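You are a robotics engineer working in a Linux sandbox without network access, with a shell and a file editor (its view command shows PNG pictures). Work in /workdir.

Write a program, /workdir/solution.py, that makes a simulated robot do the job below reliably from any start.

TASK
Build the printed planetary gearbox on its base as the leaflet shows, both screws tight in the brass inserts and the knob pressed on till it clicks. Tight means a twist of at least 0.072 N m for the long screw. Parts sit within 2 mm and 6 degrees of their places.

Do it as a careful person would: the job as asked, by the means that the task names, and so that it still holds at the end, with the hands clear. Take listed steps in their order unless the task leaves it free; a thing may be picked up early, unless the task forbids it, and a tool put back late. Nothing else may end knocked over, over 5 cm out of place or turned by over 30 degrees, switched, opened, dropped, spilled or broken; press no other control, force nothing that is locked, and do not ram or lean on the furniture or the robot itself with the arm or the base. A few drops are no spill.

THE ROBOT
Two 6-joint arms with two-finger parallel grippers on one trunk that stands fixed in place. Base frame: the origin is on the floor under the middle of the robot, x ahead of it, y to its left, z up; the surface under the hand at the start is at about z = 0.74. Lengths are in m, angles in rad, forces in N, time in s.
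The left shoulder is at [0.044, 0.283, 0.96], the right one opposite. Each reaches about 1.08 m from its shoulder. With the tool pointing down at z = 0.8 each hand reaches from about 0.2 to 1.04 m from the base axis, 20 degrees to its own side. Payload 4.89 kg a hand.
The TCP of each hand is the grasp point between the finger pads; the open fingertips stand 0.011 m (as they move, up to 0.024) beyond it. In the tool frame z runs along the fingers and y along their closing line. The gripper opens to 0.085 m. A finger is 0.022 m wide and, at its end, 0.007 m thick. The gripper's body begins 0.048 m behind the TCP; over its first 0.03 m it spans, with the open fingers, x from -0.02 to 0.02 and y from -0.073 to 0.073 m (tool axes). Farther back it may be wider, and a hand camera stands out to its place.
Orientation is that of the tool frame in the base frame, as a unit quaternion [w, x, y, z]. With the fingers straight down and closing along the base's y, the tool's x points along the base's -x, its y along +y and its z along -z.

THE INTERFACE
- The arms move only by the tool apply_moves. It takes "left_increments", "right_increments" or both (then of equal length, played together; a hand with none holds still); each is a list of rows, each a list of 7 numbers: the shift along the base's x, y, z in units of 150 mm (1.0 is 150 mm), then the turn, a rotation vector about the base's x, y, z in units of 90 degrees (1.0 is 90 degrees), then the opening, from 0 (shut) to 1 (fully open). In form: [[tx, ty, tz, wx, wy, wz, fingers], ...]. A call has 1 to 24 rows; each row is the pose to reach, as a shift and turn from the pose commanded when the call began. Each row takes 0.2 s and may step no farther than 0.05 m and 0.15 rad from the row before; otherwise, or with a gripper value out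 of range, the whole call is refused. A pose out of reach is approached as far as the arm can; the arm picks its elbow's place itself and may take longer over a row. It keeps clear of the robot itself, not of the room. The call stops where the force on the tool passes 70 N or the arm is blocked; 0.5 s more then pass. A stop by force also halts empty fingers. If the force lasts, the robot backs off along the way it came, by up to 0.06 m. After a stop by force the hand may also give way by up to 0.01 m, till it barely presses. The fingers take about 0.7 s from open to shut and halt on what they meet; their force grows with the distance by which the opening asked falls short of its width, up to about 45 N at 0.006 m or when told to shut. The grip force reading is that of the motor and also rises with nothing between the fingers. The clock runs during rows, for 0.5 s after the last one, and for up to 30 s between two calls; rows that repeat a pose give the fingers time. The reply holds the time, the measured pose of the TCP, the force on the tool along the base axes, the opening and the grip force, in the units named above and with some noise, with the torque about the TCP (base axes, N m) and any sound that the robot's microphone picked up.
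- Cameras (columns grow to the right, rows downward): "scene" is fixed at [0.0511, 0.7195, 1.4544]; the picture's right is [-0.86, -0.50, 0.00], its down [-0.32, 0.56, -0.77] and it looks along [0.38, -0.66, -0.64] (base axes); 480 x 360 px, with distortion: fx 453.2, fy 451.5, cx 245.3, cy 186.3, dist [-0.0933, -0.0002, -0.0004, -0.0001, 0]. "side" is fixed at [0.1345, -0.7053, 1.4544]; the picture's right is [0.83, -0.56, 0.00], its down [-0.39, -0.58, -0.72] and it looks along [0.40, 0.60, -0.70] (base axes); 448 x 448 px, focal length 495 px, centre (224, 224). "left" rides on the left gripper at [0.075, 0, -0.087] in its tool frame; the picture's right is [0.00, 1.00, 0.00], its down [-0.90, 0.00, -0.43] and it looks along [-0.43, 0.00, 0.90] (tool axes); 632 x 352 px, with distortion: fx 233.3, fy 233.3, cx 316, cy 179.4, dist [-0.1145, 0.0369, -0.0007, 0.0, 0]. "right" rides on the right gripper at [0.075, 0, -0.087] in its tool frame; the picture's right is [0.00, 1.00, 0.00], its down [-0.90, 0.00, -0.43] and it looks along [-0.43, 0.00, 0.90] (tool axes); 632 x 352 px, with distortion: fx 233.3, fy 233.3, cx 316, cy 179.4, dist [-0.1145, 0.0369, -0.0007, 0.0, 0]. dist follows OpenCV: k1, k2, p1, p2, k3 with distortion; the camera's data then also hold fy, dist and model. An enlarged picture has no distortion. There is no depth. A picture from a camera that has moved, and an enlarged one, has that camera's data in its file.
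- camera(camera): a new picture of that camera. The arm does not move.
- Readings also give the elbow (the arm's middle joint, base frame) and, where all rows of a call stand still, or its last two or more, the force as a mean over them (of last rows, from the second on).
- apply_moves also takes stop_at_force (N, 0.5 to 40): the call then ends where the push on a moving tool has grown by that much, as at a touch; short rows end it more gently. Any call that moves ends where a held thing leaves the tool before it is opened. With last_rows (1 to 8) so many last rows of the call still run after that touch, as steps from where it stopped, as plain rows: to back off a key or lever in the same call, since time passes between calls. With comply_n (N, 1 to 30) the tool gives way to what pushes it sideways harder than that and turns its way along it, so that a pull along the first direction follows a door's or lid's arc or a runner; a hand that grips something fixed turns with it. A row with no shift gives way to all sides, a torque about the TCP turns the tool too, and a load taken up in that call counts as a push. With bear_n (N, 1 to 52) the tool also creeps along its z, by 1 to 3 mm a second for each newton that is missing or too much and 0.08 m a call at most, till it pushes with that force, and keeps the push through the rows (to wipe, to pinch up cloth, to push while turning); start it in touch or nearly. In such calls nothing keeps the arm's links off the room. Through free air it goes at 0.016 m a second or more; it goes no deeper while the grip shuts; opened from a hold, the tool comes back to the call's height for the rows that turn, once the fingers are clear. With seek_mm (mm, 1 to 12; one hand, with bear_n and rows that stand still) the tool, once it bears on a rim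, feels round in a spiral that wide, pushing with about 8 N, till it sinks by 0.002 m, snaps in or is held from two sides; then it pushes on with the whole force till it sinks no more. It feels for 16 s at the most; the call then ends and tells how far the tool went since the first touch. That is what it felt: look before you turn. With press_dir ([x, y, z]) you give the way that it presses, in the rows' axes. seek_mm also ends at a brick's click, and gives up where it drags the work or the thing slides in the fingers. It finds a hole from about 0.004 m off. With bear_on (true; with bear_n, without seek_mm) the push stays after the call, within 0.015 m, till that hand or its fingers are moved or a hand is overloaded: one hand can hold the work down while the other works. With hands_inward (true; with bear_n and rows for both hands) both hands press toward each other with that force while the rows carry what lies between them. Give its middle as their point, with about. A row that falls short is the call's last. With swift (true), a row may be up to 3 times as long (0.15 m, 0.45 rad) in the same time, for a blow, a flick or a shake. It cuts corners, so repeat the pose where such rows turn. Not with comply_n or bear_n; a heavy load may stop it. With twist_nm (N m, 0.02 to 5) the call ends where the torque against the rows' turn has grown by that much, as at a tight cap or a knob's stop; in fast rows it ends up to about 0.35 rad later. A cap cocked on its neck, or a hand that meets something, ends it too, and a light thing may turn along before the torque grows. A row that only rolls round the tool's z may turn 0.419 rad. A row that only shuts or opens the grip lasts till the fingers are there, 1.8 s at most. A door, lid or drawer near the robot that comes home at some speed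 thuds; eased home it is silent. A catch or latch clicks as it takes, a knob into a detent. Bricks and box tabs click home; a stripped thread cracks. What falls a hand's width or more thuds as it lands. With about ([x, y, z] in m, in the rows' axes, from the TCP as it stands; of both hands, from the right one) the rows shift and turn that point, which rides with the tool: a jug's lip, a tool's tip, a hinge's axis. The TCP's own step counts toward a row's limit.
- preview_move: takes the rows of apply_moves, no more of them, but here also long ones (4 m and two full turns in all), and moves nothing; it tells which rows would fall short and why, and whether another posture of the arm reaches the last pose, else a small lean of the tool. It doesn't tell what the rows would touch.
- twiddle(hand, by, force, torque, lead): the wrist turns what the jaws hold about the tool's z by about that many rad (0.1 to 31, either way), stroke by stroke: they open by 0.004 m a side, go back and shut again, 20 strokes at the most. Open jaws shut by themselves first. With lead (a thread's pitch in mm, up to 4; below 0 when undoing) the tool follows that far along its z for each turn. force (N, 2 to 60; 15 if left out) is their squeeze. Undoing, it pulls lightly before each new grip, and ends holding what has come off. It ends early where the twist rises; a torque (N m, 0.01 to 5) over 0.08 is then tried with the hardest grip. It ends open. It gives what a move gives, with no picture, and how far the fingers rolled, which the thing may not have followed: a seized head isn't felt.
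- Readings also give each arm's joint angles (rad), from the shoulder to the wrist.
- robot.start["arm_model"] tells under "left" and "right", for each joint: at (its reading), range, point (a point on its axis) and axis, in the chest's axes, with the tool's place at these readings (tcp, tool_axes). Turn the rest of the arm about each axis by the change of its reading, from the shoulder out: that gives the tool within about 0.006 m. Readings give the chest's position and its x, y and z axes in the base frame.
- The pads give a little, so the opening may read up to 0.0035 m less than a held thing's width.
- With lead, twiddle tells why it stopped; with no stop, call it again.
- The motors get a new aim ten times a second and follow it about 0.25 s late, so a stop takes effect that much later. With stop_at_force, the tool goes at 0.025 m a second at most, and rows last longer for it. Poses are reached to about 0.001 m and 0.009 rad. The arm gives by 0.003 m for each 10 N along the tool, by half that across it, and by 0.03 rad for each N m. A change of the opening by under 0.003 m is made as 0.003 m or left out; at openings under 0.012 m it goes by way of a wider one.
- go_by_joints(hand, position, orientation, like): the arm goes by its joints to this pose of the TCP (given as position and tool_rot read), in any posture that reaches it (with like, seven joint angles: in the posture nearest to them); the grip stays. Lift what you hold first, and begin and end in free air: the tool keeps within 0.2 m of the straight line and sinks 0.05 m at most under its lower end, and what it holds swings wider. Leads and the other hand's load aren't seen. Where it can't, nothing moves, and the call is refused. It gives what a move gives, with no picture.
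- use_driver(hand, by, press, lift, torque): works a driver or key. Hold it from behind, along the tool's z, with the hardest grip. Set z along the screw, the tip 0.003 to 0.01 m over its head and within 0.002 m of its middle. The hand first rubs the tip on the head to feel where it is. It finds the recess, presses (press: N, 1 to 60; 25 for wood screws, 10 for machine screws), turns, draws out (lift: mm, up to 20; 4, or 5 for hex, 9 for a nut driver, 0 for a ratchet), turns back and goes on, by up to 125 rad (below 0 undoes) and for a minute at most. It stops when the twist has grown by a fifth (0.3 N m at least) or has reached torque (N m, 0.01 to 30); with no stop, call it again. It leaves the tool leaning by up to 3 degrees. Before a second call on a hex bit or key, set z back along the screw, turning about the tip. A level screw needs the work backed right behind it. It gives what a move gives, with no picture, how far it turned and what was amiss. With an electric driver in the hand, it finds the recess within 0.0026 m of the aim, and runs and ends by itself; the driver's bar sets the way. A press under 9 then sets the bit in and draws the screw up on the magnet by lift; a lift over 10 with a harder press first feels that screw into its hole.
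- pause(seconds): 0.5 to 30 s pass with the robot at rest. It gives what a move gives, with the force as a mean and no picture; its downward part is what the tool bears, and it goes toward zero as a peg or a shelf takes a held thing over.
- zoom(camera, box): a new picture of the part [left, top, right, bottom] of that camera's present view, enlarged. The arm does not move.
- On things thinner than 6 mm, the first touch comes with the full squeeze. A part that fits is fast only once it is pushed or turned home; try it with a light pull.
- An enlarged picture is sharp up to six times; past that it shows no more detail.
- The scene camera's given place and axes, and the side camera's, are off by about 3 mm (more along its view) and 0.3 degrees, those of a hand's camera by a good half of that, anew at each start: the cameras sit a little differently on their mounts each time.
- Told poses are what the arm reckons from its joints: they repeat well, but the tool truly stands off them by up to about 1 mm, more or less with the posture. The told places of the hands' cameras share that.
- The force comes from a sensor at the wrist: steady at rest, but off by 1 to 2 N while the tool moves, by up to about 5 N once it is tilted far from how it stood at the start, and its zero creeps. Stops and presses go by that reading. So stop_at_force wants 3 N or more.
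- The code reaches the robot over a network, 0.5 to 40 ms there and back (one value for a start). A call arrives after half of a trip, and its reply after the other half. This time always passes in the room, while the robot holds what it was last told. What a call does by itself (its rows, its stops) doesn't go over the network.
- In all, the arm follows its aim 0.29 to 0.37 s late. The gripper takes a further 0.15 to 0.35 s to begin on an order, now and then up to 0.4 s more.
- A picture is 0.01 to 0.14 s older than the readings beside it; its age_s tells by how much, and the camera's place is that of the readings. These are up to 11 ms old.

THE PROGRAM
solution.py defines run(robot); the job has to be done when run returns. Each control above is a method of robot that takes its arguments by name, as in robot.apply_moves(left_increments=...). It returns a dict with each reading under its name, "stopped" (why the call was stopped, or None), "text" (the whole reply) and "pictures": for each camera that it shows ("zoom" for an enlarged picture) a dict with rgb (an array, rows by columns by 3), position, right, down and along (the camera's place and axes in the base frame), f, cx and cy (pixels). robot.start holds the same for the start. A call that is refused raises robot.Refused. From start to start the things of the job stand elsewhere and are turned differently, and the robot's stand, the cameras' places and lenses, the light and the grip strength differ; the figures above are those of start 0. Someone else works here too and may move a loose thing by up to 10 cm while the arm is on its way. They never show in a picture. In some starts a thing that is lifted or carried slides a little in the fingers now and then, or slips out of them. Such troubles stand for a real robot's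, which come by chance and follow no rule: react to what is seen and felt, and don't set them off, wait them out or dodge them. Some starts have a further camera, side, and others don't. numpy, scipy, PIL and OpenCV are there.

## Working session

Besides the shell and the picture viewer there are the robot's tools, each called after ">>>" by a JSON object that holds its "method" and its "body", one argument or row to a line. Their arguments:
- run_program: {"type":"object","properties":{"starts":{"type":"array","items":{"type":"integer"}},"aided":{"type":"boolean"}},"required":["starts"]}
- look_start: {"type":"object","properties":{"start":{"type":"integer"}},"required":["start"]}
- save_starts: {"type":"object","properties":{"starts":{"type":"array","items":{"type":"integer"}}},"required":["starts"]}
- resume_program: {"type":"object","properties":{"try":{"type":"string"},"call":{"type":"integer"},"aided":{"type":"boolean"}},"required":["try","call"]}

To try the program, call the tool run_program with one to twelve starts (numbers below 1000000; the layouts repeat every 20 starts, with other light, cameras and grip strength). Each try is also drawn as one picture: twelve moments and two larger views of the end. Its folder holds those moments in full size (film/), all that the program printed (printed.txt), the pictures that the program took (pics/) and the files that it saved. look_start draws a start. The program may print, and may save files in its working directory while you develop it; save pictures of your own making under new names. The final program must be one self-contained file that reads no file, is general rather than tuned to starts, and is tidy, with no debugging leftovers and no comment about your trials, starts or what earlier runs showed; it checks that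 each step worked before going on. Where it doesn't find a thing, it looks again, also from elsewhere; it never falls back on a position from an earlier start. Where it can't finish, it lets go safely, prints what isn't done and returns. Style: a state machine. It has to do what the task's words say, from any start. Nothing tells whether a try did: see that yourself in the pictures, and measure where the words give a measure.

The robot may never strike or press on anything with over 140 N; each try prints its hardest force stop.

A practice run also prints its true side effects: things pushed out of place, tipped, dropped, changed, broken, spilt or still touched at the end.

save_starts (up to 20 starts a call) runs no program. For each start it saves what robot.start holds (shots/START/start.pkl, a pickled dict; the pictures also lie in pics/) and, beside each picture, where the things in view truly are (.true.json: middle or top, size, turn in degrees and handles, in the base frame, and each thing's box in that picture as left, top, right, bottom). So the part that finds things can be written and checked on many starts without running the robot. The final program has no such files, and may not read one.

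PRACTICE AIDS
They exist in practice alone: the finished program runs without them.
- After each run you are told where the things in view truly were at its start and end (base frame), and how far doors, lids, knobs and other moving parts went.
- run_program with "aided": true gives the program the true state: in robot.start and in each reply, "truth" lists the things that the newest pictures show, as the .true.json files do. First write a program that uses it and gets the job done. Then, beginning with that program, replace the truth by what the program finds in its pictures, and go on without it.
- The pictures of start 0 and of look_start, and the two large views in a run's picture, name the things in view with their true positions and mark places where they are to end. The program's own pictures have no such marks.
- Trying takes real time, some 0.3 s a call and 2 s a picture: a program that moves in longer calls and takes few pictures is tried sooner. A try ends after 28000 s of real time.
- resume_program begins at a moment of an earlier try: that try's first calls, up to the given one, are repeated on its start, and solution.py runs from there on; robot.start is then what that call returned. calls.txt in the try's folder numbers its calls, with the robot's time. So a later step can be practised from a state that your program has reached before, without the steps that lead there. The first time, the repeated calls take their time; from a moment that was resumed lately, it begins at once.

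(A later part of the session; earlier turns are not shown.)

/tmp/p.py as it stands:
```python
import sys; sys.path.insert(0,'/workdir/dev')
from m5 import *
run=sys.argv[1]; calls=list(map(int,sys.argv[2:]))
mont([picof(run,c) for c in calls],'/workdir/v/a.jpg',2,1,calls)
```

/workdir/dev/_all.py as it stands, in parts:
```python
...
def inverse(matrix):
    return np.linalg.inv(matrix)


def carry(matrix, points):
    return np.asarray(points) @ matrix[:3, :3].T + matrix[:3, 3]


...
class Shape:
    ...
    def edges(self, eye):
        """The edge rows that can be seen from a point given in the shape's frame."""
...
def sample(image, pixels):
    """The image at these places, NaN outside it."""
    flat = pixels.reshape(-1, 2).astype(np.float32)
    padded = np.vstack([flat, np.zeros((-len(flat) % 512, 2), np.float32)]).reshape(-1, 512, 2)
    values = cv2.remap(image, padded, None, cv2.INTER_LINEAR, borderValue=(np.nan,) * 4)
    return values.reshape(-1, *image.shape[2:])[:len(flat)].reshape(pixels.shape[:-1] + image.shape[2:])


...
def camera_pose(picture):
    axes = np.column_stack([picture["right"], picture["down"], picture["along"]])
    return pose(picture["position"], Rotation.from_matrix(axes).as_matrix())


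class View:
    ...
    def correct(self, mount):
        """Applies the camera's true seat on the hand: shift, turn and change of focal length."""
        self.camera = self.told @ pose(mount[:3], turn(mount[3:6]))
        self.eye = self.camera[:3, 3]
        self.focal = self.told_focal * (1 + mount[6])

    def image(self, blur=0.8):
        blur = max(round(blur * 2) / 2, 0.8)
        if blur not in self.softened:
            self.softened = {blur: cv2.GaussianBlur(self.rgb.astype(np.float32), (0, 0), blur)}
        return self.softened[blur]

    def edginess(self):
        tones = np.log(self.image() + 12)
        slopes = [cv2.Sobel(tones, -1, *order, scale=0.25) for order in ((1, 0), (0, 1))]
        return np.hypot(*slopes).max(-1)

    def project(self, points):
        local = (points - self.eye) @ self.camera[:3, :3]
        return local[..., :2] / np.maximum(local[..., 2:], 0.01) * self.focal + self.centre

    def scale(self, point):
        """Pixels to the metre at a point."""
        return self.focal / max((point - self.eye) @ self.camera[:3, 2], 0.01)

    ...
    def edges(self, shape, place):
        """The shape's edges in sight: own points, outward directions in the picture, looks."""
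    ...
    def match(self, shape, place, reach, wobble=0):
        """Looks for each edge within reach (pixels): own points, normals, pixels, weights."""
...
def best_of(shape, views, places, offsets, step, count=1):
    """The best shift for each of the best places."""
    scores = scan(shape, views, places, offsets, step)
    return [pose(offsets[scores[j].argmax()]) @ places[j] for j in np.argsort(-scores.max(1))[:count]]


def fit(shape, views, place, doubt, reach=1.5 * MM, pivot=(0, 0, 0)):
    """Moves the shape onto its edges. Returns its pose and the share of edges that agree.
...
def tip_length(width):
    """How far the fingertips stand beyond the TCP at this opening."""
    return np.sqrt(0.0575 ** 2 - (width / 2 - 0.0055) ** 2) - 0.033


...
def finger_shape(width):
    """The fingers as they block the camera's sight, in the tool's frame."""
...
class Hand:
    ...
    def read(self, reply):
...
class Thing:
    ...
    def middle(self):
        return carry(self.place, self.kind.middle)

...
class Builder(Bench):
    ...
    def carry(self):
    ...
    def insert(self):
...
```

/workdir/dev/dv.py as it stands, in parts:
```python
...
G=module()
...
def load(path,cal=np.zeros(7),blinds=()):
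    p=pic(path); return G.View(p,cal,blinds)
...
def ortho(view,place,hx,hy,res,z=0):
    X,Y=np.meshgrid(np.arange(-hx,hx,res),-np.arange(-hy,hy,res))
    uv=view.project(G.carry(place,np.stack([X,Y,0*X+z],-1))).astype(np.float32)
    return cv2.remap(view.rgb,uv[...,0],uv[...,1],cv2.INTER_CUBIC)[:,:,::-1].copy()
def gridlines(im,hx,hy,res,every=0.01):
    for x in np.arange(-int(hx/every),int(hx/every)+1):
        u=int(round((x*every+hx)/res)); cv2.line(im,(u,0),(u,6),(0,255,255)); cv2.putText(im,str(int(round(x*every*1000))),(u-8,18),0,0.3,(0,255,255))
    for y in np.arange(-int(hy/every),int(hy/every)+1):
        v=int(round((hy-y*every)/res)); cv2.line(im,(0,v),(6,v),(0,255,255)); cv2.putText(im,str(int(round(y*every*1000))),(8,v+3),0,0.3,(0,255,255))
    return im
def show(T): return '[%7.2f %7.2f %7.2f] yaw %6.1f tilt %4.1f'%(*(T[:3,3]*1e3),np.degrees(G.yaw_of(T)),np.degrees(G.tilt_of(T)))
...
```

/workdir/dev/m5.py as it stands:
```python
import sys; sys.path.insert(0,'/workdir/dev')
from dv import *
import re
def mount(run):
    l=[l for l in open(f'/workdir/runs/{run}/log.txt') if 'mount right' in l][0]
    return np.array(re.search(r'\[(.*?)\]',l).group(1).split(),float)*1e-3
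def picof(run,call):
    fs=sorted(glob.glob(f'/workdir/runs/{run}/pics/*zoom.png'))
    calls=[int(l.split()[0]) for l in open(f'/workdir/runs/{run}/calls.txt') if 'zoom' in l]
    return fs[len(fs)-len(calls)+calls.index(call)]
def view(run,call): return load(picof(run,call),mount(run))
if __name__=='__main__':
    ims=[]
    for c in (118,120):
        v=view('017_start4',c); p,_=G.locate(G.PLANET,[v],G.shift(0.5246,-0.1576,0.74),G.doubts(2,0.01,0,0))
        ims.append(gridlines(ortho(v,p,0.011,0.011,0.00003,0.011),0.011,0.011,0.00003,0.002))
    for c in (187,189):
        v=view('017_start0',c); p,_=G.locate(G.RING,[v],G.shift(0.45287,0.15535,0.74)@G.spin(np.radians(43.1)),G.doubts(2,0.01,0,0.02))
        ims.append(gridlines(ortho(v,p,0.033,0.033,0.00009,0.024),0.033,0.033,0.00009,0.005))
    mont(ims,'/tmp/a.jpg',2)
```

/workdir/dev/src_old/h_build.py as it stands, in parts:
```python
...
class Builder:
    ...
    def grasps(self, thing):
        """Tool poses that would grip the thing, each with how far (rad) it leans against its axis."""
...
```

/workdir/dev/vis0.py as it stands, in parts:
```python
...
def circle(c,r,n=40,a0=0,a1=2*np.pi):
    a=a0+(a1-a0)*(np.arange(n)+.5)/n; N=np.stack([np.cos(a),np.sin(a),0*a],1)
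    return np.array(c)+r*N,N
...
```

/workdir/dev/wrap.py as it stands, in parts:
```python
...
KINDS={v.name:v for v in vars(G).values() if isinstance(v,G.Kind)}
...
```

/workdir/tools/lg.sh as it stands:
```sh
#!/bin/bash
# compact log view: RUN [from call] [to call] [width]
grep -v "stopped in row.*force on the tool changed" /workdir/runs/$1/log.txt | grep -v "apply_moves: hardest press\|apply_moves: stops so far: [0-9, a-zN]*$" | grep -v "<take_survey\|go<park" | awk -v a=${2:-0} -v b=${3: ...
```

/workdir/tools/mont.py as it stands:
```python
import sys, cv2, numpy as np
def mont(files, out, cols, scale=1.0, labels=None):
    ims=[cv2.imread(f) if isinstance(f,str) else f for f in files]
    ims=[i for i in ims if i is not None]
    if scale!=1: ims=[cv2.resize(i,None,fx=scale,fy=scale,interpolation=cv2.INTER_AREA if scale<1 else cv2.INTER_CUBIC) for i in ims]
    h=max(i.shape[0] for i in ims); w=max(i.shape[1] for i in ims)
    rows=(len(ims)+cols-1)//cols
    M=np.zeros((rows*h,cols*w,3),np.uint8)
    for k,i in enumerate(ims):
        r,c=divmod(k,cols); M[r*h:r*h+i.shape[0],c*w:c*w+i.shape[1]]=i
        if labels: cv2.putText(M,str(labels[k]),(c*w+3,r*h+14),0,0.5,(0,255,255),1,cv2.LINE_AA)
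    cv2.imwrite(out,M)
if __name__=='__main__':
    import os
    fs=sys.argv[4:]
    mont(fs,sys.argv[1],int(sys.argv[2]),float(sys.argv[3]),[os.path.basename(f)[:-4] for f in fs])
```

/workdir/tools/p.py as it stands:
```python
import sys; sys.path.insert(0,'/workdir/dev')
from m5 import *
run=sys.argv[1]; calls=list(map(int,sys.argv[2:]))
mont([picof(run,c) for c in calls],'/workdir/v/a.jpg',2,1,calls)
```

View /workdir/v/a.jpg

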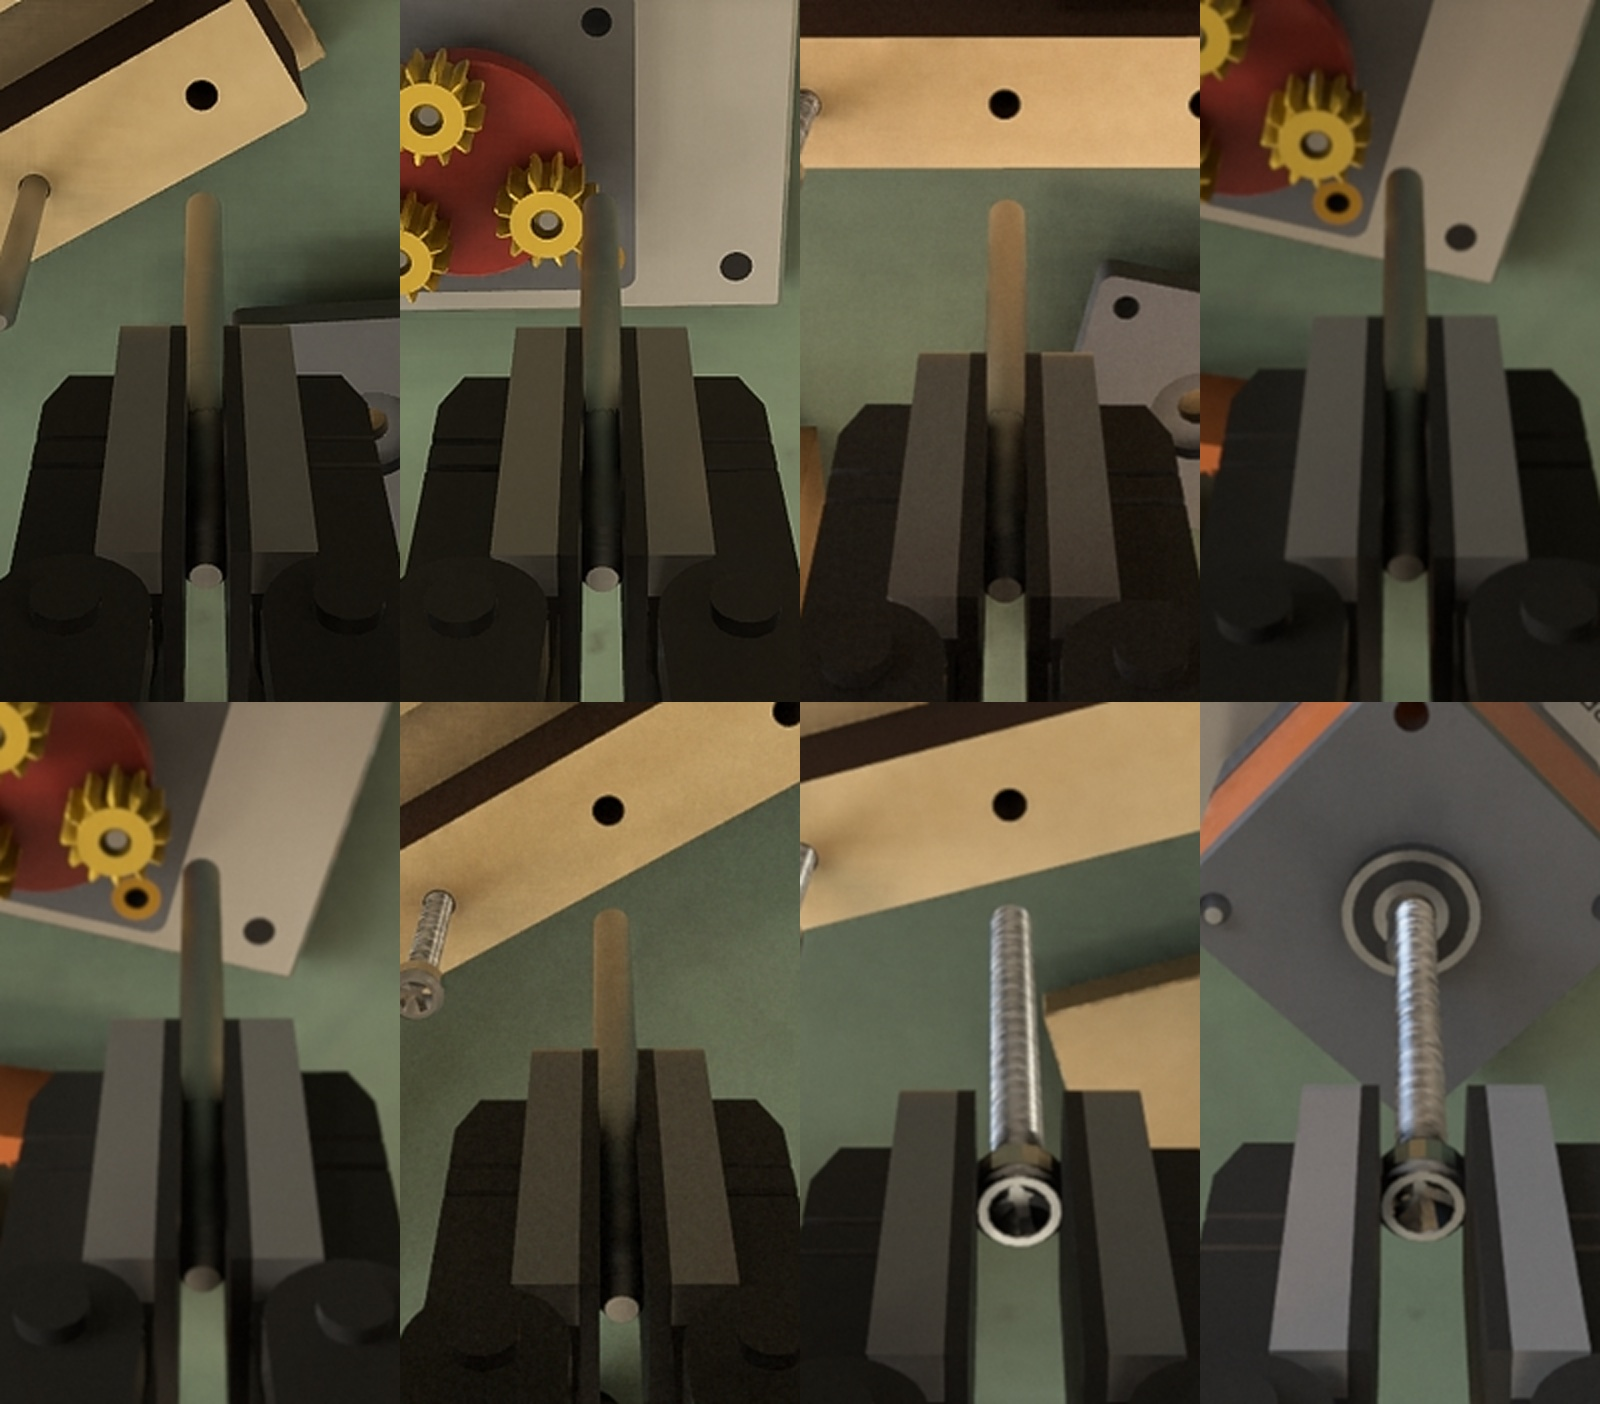

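```bash
cd /workdir; cat > /tmp/b.py <<'E'
import sys,glob,re,pickle; sys.path.insert(0,'/workdir/dev')
import dv; from dv import *
import wrap as W
class U(pickle.Unpickler):
    def persistent_load(s,p):
        if p.startswith('kind:'): return W.KINDS[p[5:]]
        return None
for run in sorted(glob.glob('/workdir/runs/022_*')):
    out=[]
    for f in sorted(glob.glob(run+'/state*.pkl')):
        st,B,n=U(open(f,'rb')).load()
        h=B.hand
        if h.load and st in('insert',):
            k=h.load.kind; m=G.carry(h.grasp,k.middle)
            nom=G.tip_length(k.width)-(k.middle[2]-k.tips)
            lean=np.degrees(np.arccos(-h.grasp[2,2]))
            out.append('%s %.1f/%.1f%s'%(k.name[:4],m[0]*1e3,(m[2]-nom)*1e3,' L%.0f'%lean if lean>2 else ''))
    print(run[-7:],' | '.join(out))
E
python3 /tmp/b.py
```

```text
start40 bear -0.5/-0.3 | outp -0.6/0.4 | plan -0.3/-0.2 | plan 0.3/-0.8 | plan -0.3/-0.5 | dowe -0.1/0.9 | dowe 0.1/-0.4 | ring 0.4/0.1 | midd -0.1/0.8 | midd -0.2/0.6 | midd -0.1/0.9
start41 bear 0.4/-0.3 | outp -0.5/2.5 L3 | plan 0.2/0.3 | plan 0.6/-0.2 | plan 0.5/0.8 | dowe 0.1/1.6 | dowe -6.5/2.5 L18
start42 bear 0.7/-0.7 | outp -0.2/-0.2 | plan -0.2/-0.8 | plan 0.1/-0.7 | plan 0.4/0.3 | dowe 0.1/0.2 | dowe 0.3/1.5 | ring 0.5/0.3 | midd 0.8/0.2 | midd 0.9/-0.1 | midd 0.6/0.1 | midd 1.1/-0.4 L21 | plan 0.7/0.4 | plan 0.1/0.3 | plan 0.2/-1.6 | ring 0.3/0.7 | sun  -0.4/0.0 | cove -0.2/-0.1 | bear -0.3/0.1 | scre -7.5/13.3 | scre -7.5/13.2 L2 | scre 2.0/-0.6 L2 | scre -0.5/2.9 L28
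start43 bear 0.0/-0.1
start44 bear 0.2/0.0 | outp -0.3/0.2 | plan 0.1/-0.1 | plan -0.1/-1.1 | plan 0.4/0.1 | dowe -0.2/0.9 | dowe -0.3/0.1 | ring -0.5/0.2 | midd 0.2/0.7 | plan 0.1/0.5 | plan 0.5/0.6 | plan 0.0/-0.2 | ring -0.1/0.2 | sun  0.5/-0.6 | cove 0.7/-0.7 | bear 0.5/0.3 | bear -0.2/0.3 | scre 0.7/0.7 | scre -0.1/-0.1
start45 bear -0.1/-0.3 | outp -0.4/-0.5 | plan 0.1/-0.6 | plan -0.1/-0.1 | plan 0.2/-1.2 | dowe 0.2/0.1 | dowe -0.0/-0.3 | ring 0.3/0.3 | midd -0.2/-0.0 | midd -0.1/-0.2 | midd -0.3/-0.6 L9 | midd -0.8/1.0 | midd -0.9/0.8 | midd -0.8/0.8 L2 | midd -0.1/0.2 | plan -0.3/-0.3 | plan -0.1/-0.1 | plan -0.2/-0.9 | plan -0.3/-1.0 | ring 0.4/0.6 | sun  -0.2/-0.1 | cove -0.6/0.0 | bear -0.6/0.4 | bear 0.5/0.3 L4 | scre -0.5/0.7 | scre -0.2/-0.4 | driv 2.1/-3.4
start48 bear -0.2/-1.3 | bear -0.3/-1.3 L5 | bear 0.0/-1.1 L5 | bear 0.0/-0.5 | outp -0.5/0.5 | plan 0.5/-0.8 | plan 0.3/-0.7 | plan 0.4/-0.3 | dowe -7.9/8.2 L4 | dowe -7.9/7.7 L5 | dowe -7.8/7.4 L6 | dowe -7.9/6.5 L7 | dowe -7.9/5.7 L8 | dowe -7.8/5.5 L9
start51 bear 0.3/-0.0 | outp 0.1/-0.0 | plan 0.2/-1.0 | plan -0.4/-0.4 | plan 0.4/-0.4 | dowe 0.1/-0.7 | dowe -0.6/-4.6 L21 | dowe 6.4/1.8 L18 | dowe 1.0/16.2 L4
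```

```bash
cd /workdir; cat dev/m6.py | head -40; for r in runs/017_* runs/018_*; do echo "$r: $(grep -i "slip\|left the tool" $r/log.txt | cut -c1-90 | head -3 | tr '\n' ';')"; done
```

```text
from m5 import *
MM=1e-3
def phase(views,kind,place,top=12):
    ang=np.radians(np.arange(0,360,0.5)); tot=0; n=0
    for v in views:
        for r,z in ((6.5,top),(7.0,top-0.05),(7.5,top-0.2),(8.0,top-0.5)):
            pts=np.column_stack([r*np.cos(ang),r*np.sin(ang),0*ang+z])*MM
            w=G.carry(place,pts)
            b=np.log(G.sample(v.image(),v.project(w))[:,:2].mean(1)+8); b[~v.shows(w)]=np.nan
            k=9
            ridge=np.nan_to_num(np.tanh(np.minimum(b-np.roll(b,k),b-np.roll(b,-k))/0.2))
            tot=tot+np.maximum(ridge,0).reshape(12,60).mean(0); n+=1
    tot=tot/n
    z=(np.maximum(tot-tot.mean(),0)*np.exp(1j*ang[:60]*12)).sum()
    return np.degrees(np.angle(z)/12), tot.max()-np.median(tot)
for run in ('017_start0','017_start4','017_start7'):
    cur=None
    for l in open(f'/workdir/runs/{run}/log.txt'):
        if l.startswith('=='): cur=l
        m=re.match(r'\s+(pick|measure_grasp|check)\s+#(\d+) \[(.*?)\] yaw\s+(\S+)',l)
        if m and 'planet' in cur:
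            p=G.shift(*np.array(m[3].split(),float)*MM)@G.spin(np.radians(float(m[4]))); c=int(m[2])
            for cc in ([c-2,c] if m[1]=='pick' else [c]):
                v=view(run,cc); q,_=G.fit(G.PLANET.shape,[v],p,G.doubts(1,0.01,0,0))
                print(run,m[1],cc,'%.1f %.2f'%phase([v],G.PLANET,q))
runs/017_start0: 
runs/017_start4: 
runs/017_start7: 
runs/017_start8:       #40 apply_moves: stopped in row 6 (right hand): the held thing left the tool; the co;    raise Slipped("it left the fingers");gearbox.Slipped: it left the fingers;
runs/018_start0: 
runs/018_start10: 
runs/018_start11: 
runs/018_start2:       #469 twiddle: fingers rolled: 6.929 | strokes: 5 | stopped: it turns too hard, or th;stopped: it turns too hard, or the strokes slip, at about 0.14 N m;      #470 twiddle: fingers rolled: 2.566 | strokes: 4 | stopped: it turns too hard, or th;
runs/018_start4: 
runs/018_start6: 
runs/018_start7: 
runs/018_start8:       #440 twiddle: fingers rolled: 7.662 | strokes: 5 | stopped: it turns too hard, or th;stopped: it turns too hard, or the strokes slip, at about 0.10 N m;      #441 twiddle: fingers rolled: 2.583 | strokes: 4 | stopped: it turns too hard, or th;
```

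```bash
cd /workdir; cat > dev/gdata.py <<'E'
"""all pictures of held things, as views in the tool frame, with the grasp known from the pick"""
import sys,glob,re,pickle; sys.path.insert(0,'/workdir/dev')
import dv; from dv import *
import wrap as W, m5
class U(pickle.Unpickler):
    def persistent_load(s,p):
        if p.startswith('kind:'): return W.KINDS[p[5:]]
        return None
def build():
    out=[]
    for run,call,kind,path,mount,tool,width,grasp in pickle.load(open('/workdir/dev/grasps.pkl','rb')):
        out.append((run,call,kind,path,mount,tool,width,grasp))
    for run in sorted(glob.glob('/workdir/runs/022_*')):
        name=os.path.basename(run); log=open(run+'/log.txt').read().split('\n')
        sts={}
        for f in sorted(glob.glob(run+'/state*.pkl')):
            st,B,n=U(open(f,'rb')).load(); sts[n]=(st,B)
        closed=None; first=None
        for l in log:
            m=re.match(r'\s+set_fingers<pick\s+#(\d+) (.) \[(.*?)\]',l)
            if m: closed=np.array(m[3].split(),float)*1e-3; first=None; seen=set()
            m=re.match(r'\s+measure_grasp\s+#(\d+) ',l)
            if m and closed is not None and int(m[1]) not in seen:
                c=int(m[1]); seen.add(c)
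                if first is None:
                    st,B=sts[min(n for n in sts if n>=c)]; h=B.hand
                    if not h.load: closed=None; continue
                    T=h.tool.copy(); T[:3,3]=closed
                    g=G.inverse(T)@h.load.place; g[1,3]-=G.carry(g,h.load.kind.middle)[1]; first=(h,g)
                h,g=first
                for cc in ([c-1,c] if h.load.kind.name=='driver' else [c]):
                    path=m5.picof(name,cc); p=json.load(open(path[:-4]+'.json'))
                    out.append((name,cc,h.load.kind.name,path,h.mount,G.camera_pose(p)@G.inverse(h.seat),h.width,g))
    pickle.dump(out,open('/workdir/dev/grasps2.pkl','wb'))
def data(kind=None):
    for run,call,k,path,mount,tool,width,grasp in pickle.load(open('/workdir/dev/grasps2.pkl','rb')):
        if kind and k!=kind: continue
        v=load(path,mount); v.told=G.inverse(tool)@v.told; v.correct(mount); v.blinds=[(G.finger_shape(width),np.eye(4))]
        yield run,call,W.KINDS[k],v,grasp
if __name__=='__main__': build()
E
python3 dev/gdata.py; cat > /tmp/c.py <<'E'
import sys; sys.path.insert(0,'/workdir/dev')
from gdata import *
import collections
n=collections.Counter()
for run,call,k,v,g in data():
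    if k.name in('driver',): continue
    n[k.name]+=1
    d=np.array([0.5e-3,0.3e-3,0.4e-3,0.008,0.008,0.1 if k.period else 0])
    p0,s0=G.fit(k.shape,[v],g,d,pivot=k.middle)
    offs=np.array([(0,0,z) for z in np.arange(2.5,16,0.5)])*1e-3
    st=G.best_of(k.shape,[v],[g],offs,0.7e-3)[0]
    d[2]=2e-3; p1,s1=G.fit(k.shape,[v],st,d,pivot=k.middle)
    if s1>s0+0.03 or s0<0.4: print(run,call,k.name,'%.2f -> %.2f'%(s0,s1),((p1-g)[:3,3]*1e3).round(1))
print(n)
E
python3 /tmp/c.py
```

```text
020_start8 405 ring 0.07 -> 0.89 [0.  0.  9.7]
022_start40 245 middle carrier 0.33 -> 0.53 [0.4 0.1 2.1]
022_start41 90 output carrier 0.21 -> 0.20 [0.  0.3 2.3]
022_start41 92 output carrier 0.18 -> 0.17 [0.1 0.2 6.6]
022_start41 183 dowel 0.45 -> 0.58 [0.3 0.8 2.6]
022_start41 185 dowel 0.41 -> 0.53 [0.2 0.8 2.9]
022_start41 205 dowel 0.47 -> 0.56 [-0.2  0.9  1.9]
022_start42 181 dowel 0.68 -> 0.71 [-0.2 -0.1  1.7]
022_start42 538 screw 0.30 -> 0.27 [-0.1  0.1  4.1]
022_start42 553 screw 0.40 -> 0.51 [-0.   0.1  2. ]
022_start42 578 screw 0.48 -> 0.61 [-0.2 -0.2  1.8]
022_start42 580 screw 0.40 -> 0.52 [-0.2 -0.1  3.7]
022_start42 598 screw 0.28 -> 0.37 [-0.1  0.5  4.2]
022_start45 221 middle carrier 0.27 -> 0.23 [-0.3  0.   2.5]
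022_start45 343 planet 0.05 -> 0.17 [-0.1 -0.   5.7]
022_start45 346 planet 0.12 -> 0.16 [ 0.  -0.1  4.6]
022_start45 349 planet 0.09 -> 0.14 [-0.  -0.1  4.6]
022_start45 530 screw 0.36 -> 0.42 [-0.1  0.4  2.2]
022_start48 302 dowel 0.72 -> 0.76 [-0.   0.1  3.5]
022_start48 333 dowel 0.68 -> 0.79 [0.2 0.1 7.8]
022_start48 349 dowel 0.64 -> 0.73 [-0.2  0.1 11. ]
022_start48 363 dowel 0.68 -> 0.74 [ 0.3  0.2 11. ]
022_start48 382 dowel 0.56 -> 0.60 [-0.2  0.2  1.2]
Counter({'planet': 117, 'dowel': 60, 'bearing': 46, 'ring': 37, 'middle carrier': 29, 'output carrier': 28, 'screw': 22, 'cover': 10, 'sun gear': 8, 'knob': 2})
```

```bash
cd /workdir; cat > /tmp/c.py <<'E'
import sys; sys.path.insert(0,'/workdir/dev')
from gdata import *
ims=[]
for kind,zs in (('dowel',(1,76.5)),('screw',(1,64))):
  for z in zs:
    acc=[];col=[]
    for run,call,k,v,g in data(kind):
        if (run,call) in [('022_start48',c) for c in range(290,400)] or (run=='022_start51' and call>176) or (run=='022_start42' and call in(553,598)): continue
        p,s=G.fit(k.shape,[v],g,np.array([0.01e-3,0.4e-3,0.01e-3,0.01,0.0001,0]),pivot=k.middle)
        c=G.carry(p,G.UP*z*1e-3); sc=v.scale(c); uv=v.project(c)
        X,Y=np.meshgrid(np.arange(-8,8,0.04),np.arange(-8,8,0.04))
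        px=np.stack([X,Y],-1)*1e-3*sc+uv
        acc.append(np.minimum(G.sample(v.edginess(),px),0.25)); col.append(G.sample(v.image(),px)); last=(v,p,uv,sc)
    for A in (np.nanmean(acc,0)[...,None]*np.ones(3)*1400,np.nanmean(col,0)[...,::-1]*1.5):
        im=np.clip(A,0,255).astype(np.uint8).copy(); v,p,uv,sc=last
        rows=k.shape.edges(G.carry(G.inverse(p),v.eye))
        for q in (v.project(G.carry(p,rows[:,:3]))-uv)/sc*1e3/0.04+200: cv2.circle(im,tuple(q.astype(int)),2,(0,0,255),-1)
        ims.append(im)
    print(kind,z,len(acc))
mont(ims[0::2]+ims[1::2],'/workdir/v/a.jpg',4)
E
python3 /tmp/c.py
```

```text
dowel 1 52
dowel 76.5 52
screw 1 20
screw 64 20
```

View /workdir/v/a.jpg

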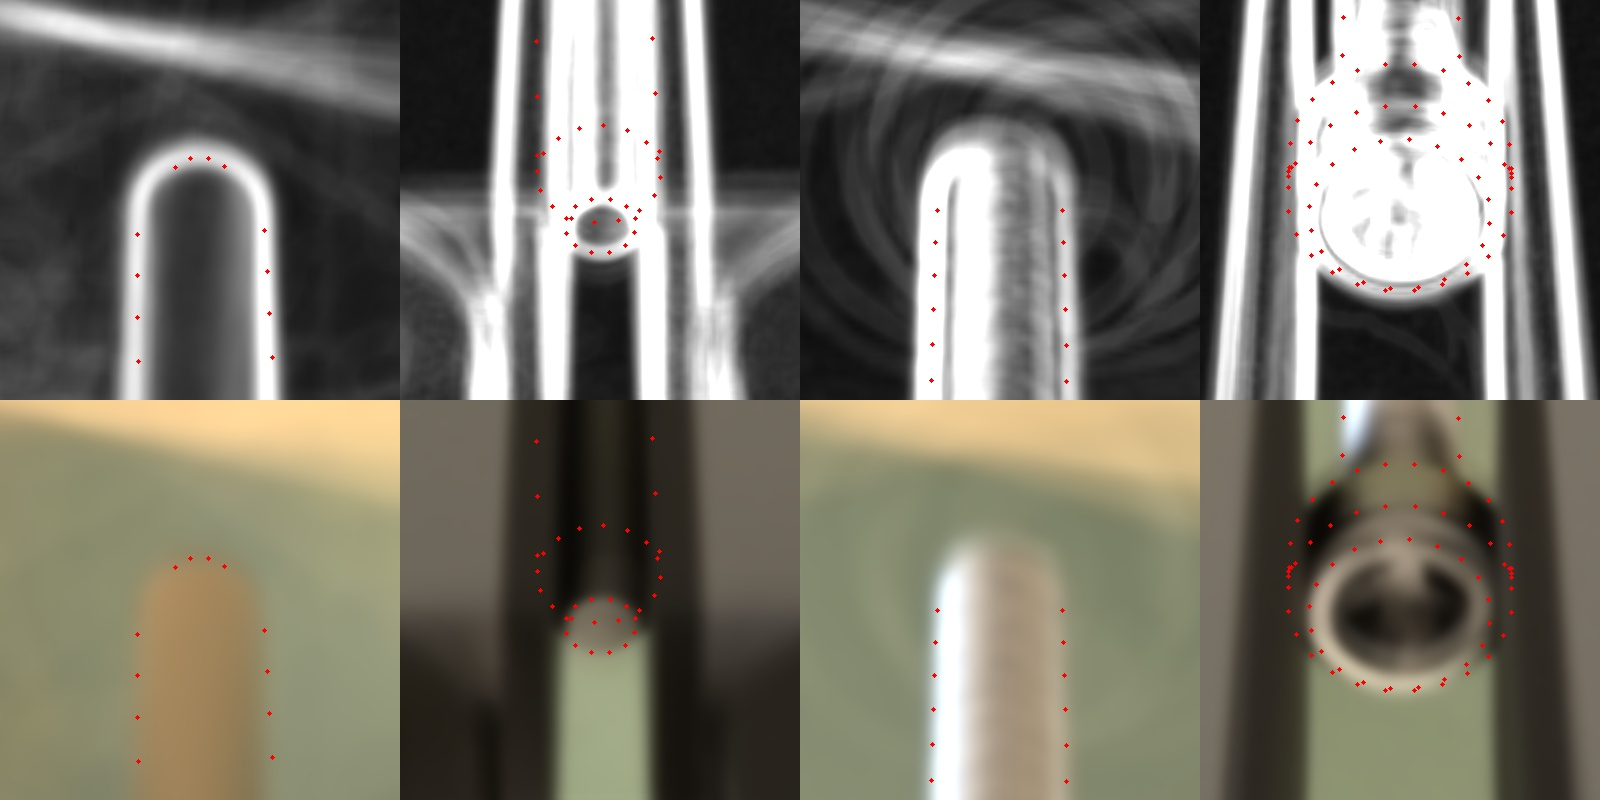

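```bash
cd /workdir; python3 tools/p.py 022_start44 493 495 501 502 510 511; tools/lg.sh 022_start45 560 606 200
```

```text
 check #560 [477.96 26.33 768.56] yaw -67.8 tilt 0.2 share 0.75 moved -0.24 0.00 -0.31
== choose [DRV] call 560 t=1082
 plan right [501.69 -352.45 943.34] yaw 65.7 tilt 0.0 part [501.69 -352.45 740.97] yaw 65.7 tilt 0.0
== pick [DRV] call 560 t=1082
 measure_part #564 [501.35 -352.20 740.06] yaw 65.7 tilt 0.1 share 0.63 moved -0.35 0.25 -0.91
 go<pick #565 r [500.50 -352.70 992.70] yaw 65.6 tilt 0.5 err -0.3 -0.4 0.3 F 0.9 -0.1 -0.1 w 53.7 
 settle<pick #566 r [501.20 -352.20 992.20] yaw 65.6 tilt 0.5 err 0.1 -0.3 -0.0 F 0.6 -0.3 0.1 w 53.7 
 go<pick #567 r [501.00 -352.10 942.30] yaw 65.6 tilt 0.5 err -0.1 -0.2 -0.1 F 0.4 -0.2 0.0 w 53.7 
 set_fingers<pick #568 r [501.10 -352.20 942.40] yaw 65.6 tilt 0.5 err -0.0 -0.3 -0.0 F 0.5 -0.4 0.2 w 42.0 
 go<rise #569 r [500.50 -352.30 1017.50] yaw 65.6 tilt 0.5 err -0.6 -0.4 0.1 F 0.6 -0.0 -3.1 w 42.0 
 measure_grasp #571 [502.07 -351.62 815.44] yaw 65.4 tilt 0.5 share 0.57 moved 1.64 0.85 0.28
 measure_grasp #571 [497.82 -358.57 821.04] yaw 65.5 tilt 0.1 share 0.29 moved 0.27 0.22 -0.17
 measure_grasp #571 [496.63 -361.60 815.96] yaw 65.7 tilt 2.3 share 0.43 moved 0.33 -0.03 -0.38
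 measure_grasp #571 [503.08 -347.70 816.75] yaw 65.4 tilt 1.8 share 0.42 moved -0.24 -1.62 -0.58
== carry [DRV] call 571 t=1100
== steady [DRV] call 571 t=1100
 measure_stack #574 [455.63 3.11 739.89] yaw 90.3 tilt 0.0 share 0.70 moved 0.07 -0.85 0.02
 go<steady #575 l [455.80 61.00 784.30] yaw -89.7 tilt 34.7 err 0.5 -0.5 -0.0 F -0.7 0.2 0.0 w 44.1 
 go<steady #576 l [456.00 61.10 774.30] yaw -89.7 tilt 34.8 err 0.7 -0.4 5.0 F -1.2 0.4 0.4 w 44.1 STOP
 bear<steady #577 l [456.50 61.00 774.00] yaw -89.8 tilt 35.2 err 1.2 -0.5 -0.3 F -3.5 1.1 20.1 w 45.3 
== drive [DRV] call 577 t=1118
 measure_grasp #580 [431.91 10.57 857.65] yaw 89.8 tilt 0.5 share 0.56 moved 0.04 -0.10 0.11
 measure_grasp #580 [431.91 10.57 857.71] yaw 89.7 tilt 0.5 share 0.60 moved 0.05 -0.10 0.16
 measure_grasp #580 [432.51 13.71 862.78] yaw 89.8 tilt 1.8 share 0.36 moved 0.59 -0.07 0.02
 measure_grasp #580 [431.19 32.70 853.73] yaw 89.9 tilt 3.9 share 0.32 moved -0.72 -0.86 -0.18
 measure_stack #581 [455.21 3.22 739.86] yaw 90.5 tilt 0.0 share 0.64 moved -0.42 0.11 -0.03
 drive #582 [433.26 -18.97 768.86] yaw -67.0 tilt 0.0 share 0.70 moved 0.35 0.50 -0.01
 go<drive #583 r [433.00 -18.50 1036.10] yaw 89.8 tilt 1.4 err -0.6 0.3 0.3 F 0.2 -0.2 -3.0 w 42.0 
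 settle<drive #584 r [433.80 -17.90 1035.30] yaw 89.8 tilt 1.4 err -0.6 0.1 -0.3 F 0.5 -0.1 -3.2 w 42.0 
 settle<drive #585 r [434.40 -17.50 1036.50] yaw 89.8 tilt 1.4 err -0.2 0.0 0.5 F 0.6 -0.1 -2.9 w 42.0 
 #586 use_driver: heard: click | turned: 0.0 | stopped: the twist has grown
 go<rise #587 r [435.00 -12.70 1054.00] yaw 91.1 tilt 2.1 err 0.3 0.6 0.9 F 0.2 -0.3 -3.3 w 42.0 
== carry [DRV] call 587 t=1157
== drive [DRV] call 587 t=1157
 measure_grasp #590 [476.73 57.53 858.67] yaw 90.0 tilt 0.1 share 0.59 moved -0.84 0.13 0.23
 measure_grasp #590 [477.01 62.18 855.55] yaw 89.7 tilt 0.3 share 0.36 moved -0.53 0.83 0.17
 measure_grasp #590 [477.63 62.04 859.76] yaw 89.9 tilt 1.4 share 0.48 moved 0.08 -2.39 -0.85
 measure_grasp #590 [477.02 97.15 861.18] yaw 89.9 tilt 9.8 share 0.38 moved -0.44 1.90 1.30
 measure_stack #591 [455.16 3.48 739.86] yaw 90.5 tilt 0.0 share 0.60 moved -0.05 0.25 -0.00
 drive #592 [477.88 26.44 768.86] yaw -67.0 tilt 0.0 share 0.65 moved 0.41 0.27 0.00
 go<drive #593 r [478.90 26.40 1036.40] yaw 90.2 tilt 0.9 err 0.6 -0.2 0.8 F 0.3 -0.4 -3.2 w 42.0 
 #594 use_driver: heard: click | turned: 0.0 | stopped: the twist has grown
 go<rise #595 r [479.30 29.80 1054.00] yaw 91.1 tilt 1.5 err 0.1 -0.2 0.9 F 0.6 -0.6 -3.0 w 42.0 
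 #596 apply_moves: stopped in row 4 (left hand): the held thing left the tool; the commanded pose is now the measured one
 go<stop_steadying #596 l [455.50 64.20 790.70] yaw -89.6 tilt 35.1 err -0.8 -31.4 -82.3 F -1.1 0.7 -0.5 w 44.4 STOP
== carry [DRV] call 598 t=1200
 measure_grasp #601 [516.27 -322.12 849.01] yaw 65.7 tilt 0.5 share 0.24 moved 0.42 1.34 0.23
 measure_grasp #601 [513.77 -325.62 851.61] yaw 66.0 tilt 0.8 share 0.51 moved -1.31 -0.38 -0.20
 measure_grasp #601 [517.86 -318.95 852.36] yaw 66.0 tilt 1.7 share 0.44 moved -0.50 -1.02 -0.58
 measure_grasp #601 [523.91 -304.64 849.54] yaw 65.6 tilt 4.6 share 0.25 moved -0.10 0.57 0.25
 carry #602 [501.58 -353.46 741.73] yaw 65.5 tilt 0.0 share 0.50 moved -1.30 -0.90 -0.01
== insert [DRV] call 602 t=1204
 go<insert #603 r [502.80 -351.20 1006.10] yaw 65.3 tilt 1.0 err 0.2 0.4 0.2 F 0.4 0.0 -3.3 w 42.0 
 settle<insert #604 r [503.30 -350.90 1006.50] yaw 65.3 tilt 1.0 err 0.4 0.3 0.7 F -0.0 -0.4 -3.4 w 42.0 
 go<insert #606 r [503.70 -350.60 939.50] yaw 65.3 tilt 1.0 err 0.8 0.6 5.6 F 0.7 0.2 -2.1 w 42.0 STOP
== release [DRV] call 606 t=1220
```

View /workdir/v/a.jpg

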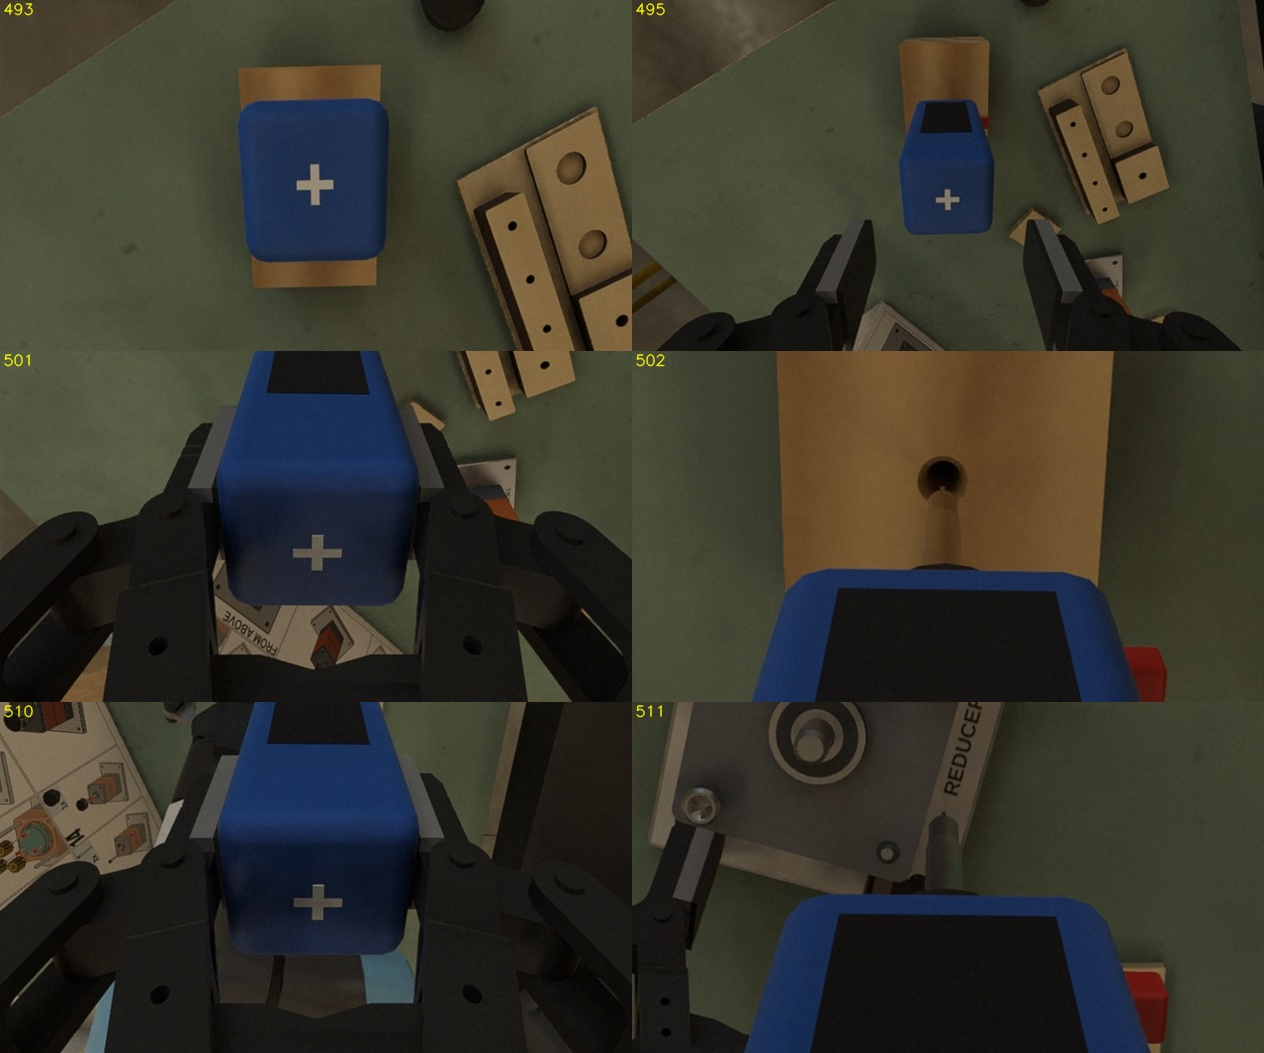

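```bash
cd /workdir; cat > /tmp/c.py <<'E'
import sys; sys.path.insert(0,'/workdir/dev')
from gdata import *
MM=1e-3
D={(r,c):(v,g) for r,c,k,v,g in data('driver')}
print(list(D))
def inpart(v,g):
    v.told=G.inverse(g)@v.told; v.camera=G.inverse(g)@v.camera; v.eye=v.camera[:3,3]; v.blinds=[(s,G.inverse(g)@p) for s,p in v.blinds]; return v
v1=inpart(*D['022_start44',501]); v2=inpart(*D['022_start44',502])
st,B,n=U(open(sorted(glob.glob('/workdir/runs/022_start44/state05*.pkl'))[0],'rb')).load(); P=B.part.place; print(st,n,show(P))
va=inpart(m5.view('022_start44',493),P); vb=inpart(m5.view('022_start44',495),P)
print('eyes',va.eye,vb.eye,v1.eye)
print('cross',tri([(va,(314.5,184.5)),(vb,(947-632,199.5)),(v1,(317,552-351))])*1e3)
print('pad top',tri([(vb,(920-632,132)),(v1,(266,393-351))])*1e3,tri([(vb,(972-632,132)),(v1,(369,393-351))])*1e3)
print('pad low',tri([(vb,(924-632,103)),(v2,(838-632,588-351))])*1e3,tri([(vb,(966-632,103)),(v2,(1056-632,591-351))])*1e3)
r=ray(v2,(942-632,486-351)); print('tip ray',[ (v2.eye+r*(z*MM-v2.eye[2])/r[2])*1e3 for z in (0,5,10)])
ims=[]
for key in D:
    if key[1] in (502,511,571,580,590,601):
        v=D[key][0]; ims.append(cv2.resize(v.rgb[90:230,250:380,::-1],None,fx=3,fy=3,interpolation=cv2.INTER_CUBIC)*2)
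mont(ims,'/workdir/v/a.jpg',3)
E
python3 /tmp/c.py
```

```text
[('022_start44', 501), ('022_start44', 502), ('022_start44', 510), ('022_start44', 511), ('022_start44', 519), ('022_start44', 520), ('022_start45', 570), ('022_start45', 571), ('022_start45', 579), ('022_start45', 580), ('022_start45', 589), ('022_start45', 590), ('022_start45', 600), ('022_start45', 601)]
steady 502 [ 455.96 -428.24  740.68] yaw   65.2 tilt  0.0
eyes [-0.0002 -0.0003  0.3981] [-0.0753  0.0029  0.3641] [-0.0744  0.0004  0.2893]
cross [  0.0642   0.2423 225.7057]
pad top [-22.337  -12.0069 197.7951] [-20.3279  13.606  194.3871]
pad low [-19.2041 -13.8065 124.6813] [-17.202   14.2617 120.2408]
tip ray [array([-0.0883, -0.4485,  0.    ]), array([-1.3727, -0.4344,  5.    ]), array([-2.6571, -0.4202, 10.    ])]
```

View /workdir/v/a.jpg

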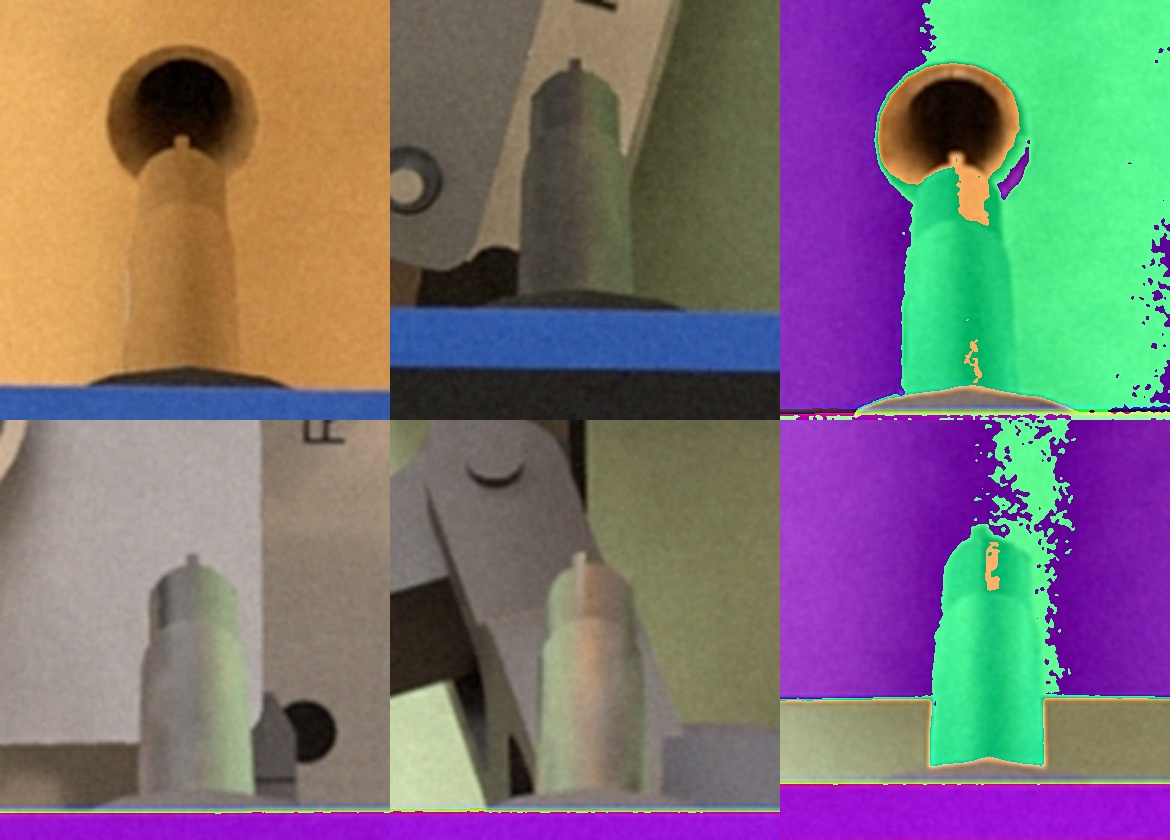

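```bash
cd /workdir; cat >> /tmp/c.py <<'E'
I=np.eye(4)
o1=gridlines(ortho(va,I,0.032,0.032,0.00012,0.2215),0.032,0.032,0.00012,0.005)
ims=[np.clip(o1*1.6,0,255).astype(np.uint8)]
for v in (vb,v1,v2):
    X,Z=np.meshgrid(np.arange(-0.03,0.03,0.00024),np.arange(0.228,0.1,-0.00024))
    im=G.sample(v.image(),v.project(np.stack([0*X-0.0232,X,Z],-1)))[...,::-1]; im=np.clip(np.nan_to_num(im)*1.6,0,255).astype(np.uint8).copy()
    for z in range(100,228,10): cv2.putText(im,str(z),(0,int((228-z)/0.24)+3),0,0.3,(0,255,255))
    ims.append(im)
cv2.imwrite('/workdir/v/a.jpg',np.hstack([i[:533] for i in ims]))
E
python3 /tmp/c.py >/dev/null
```

```text
(no output)
```

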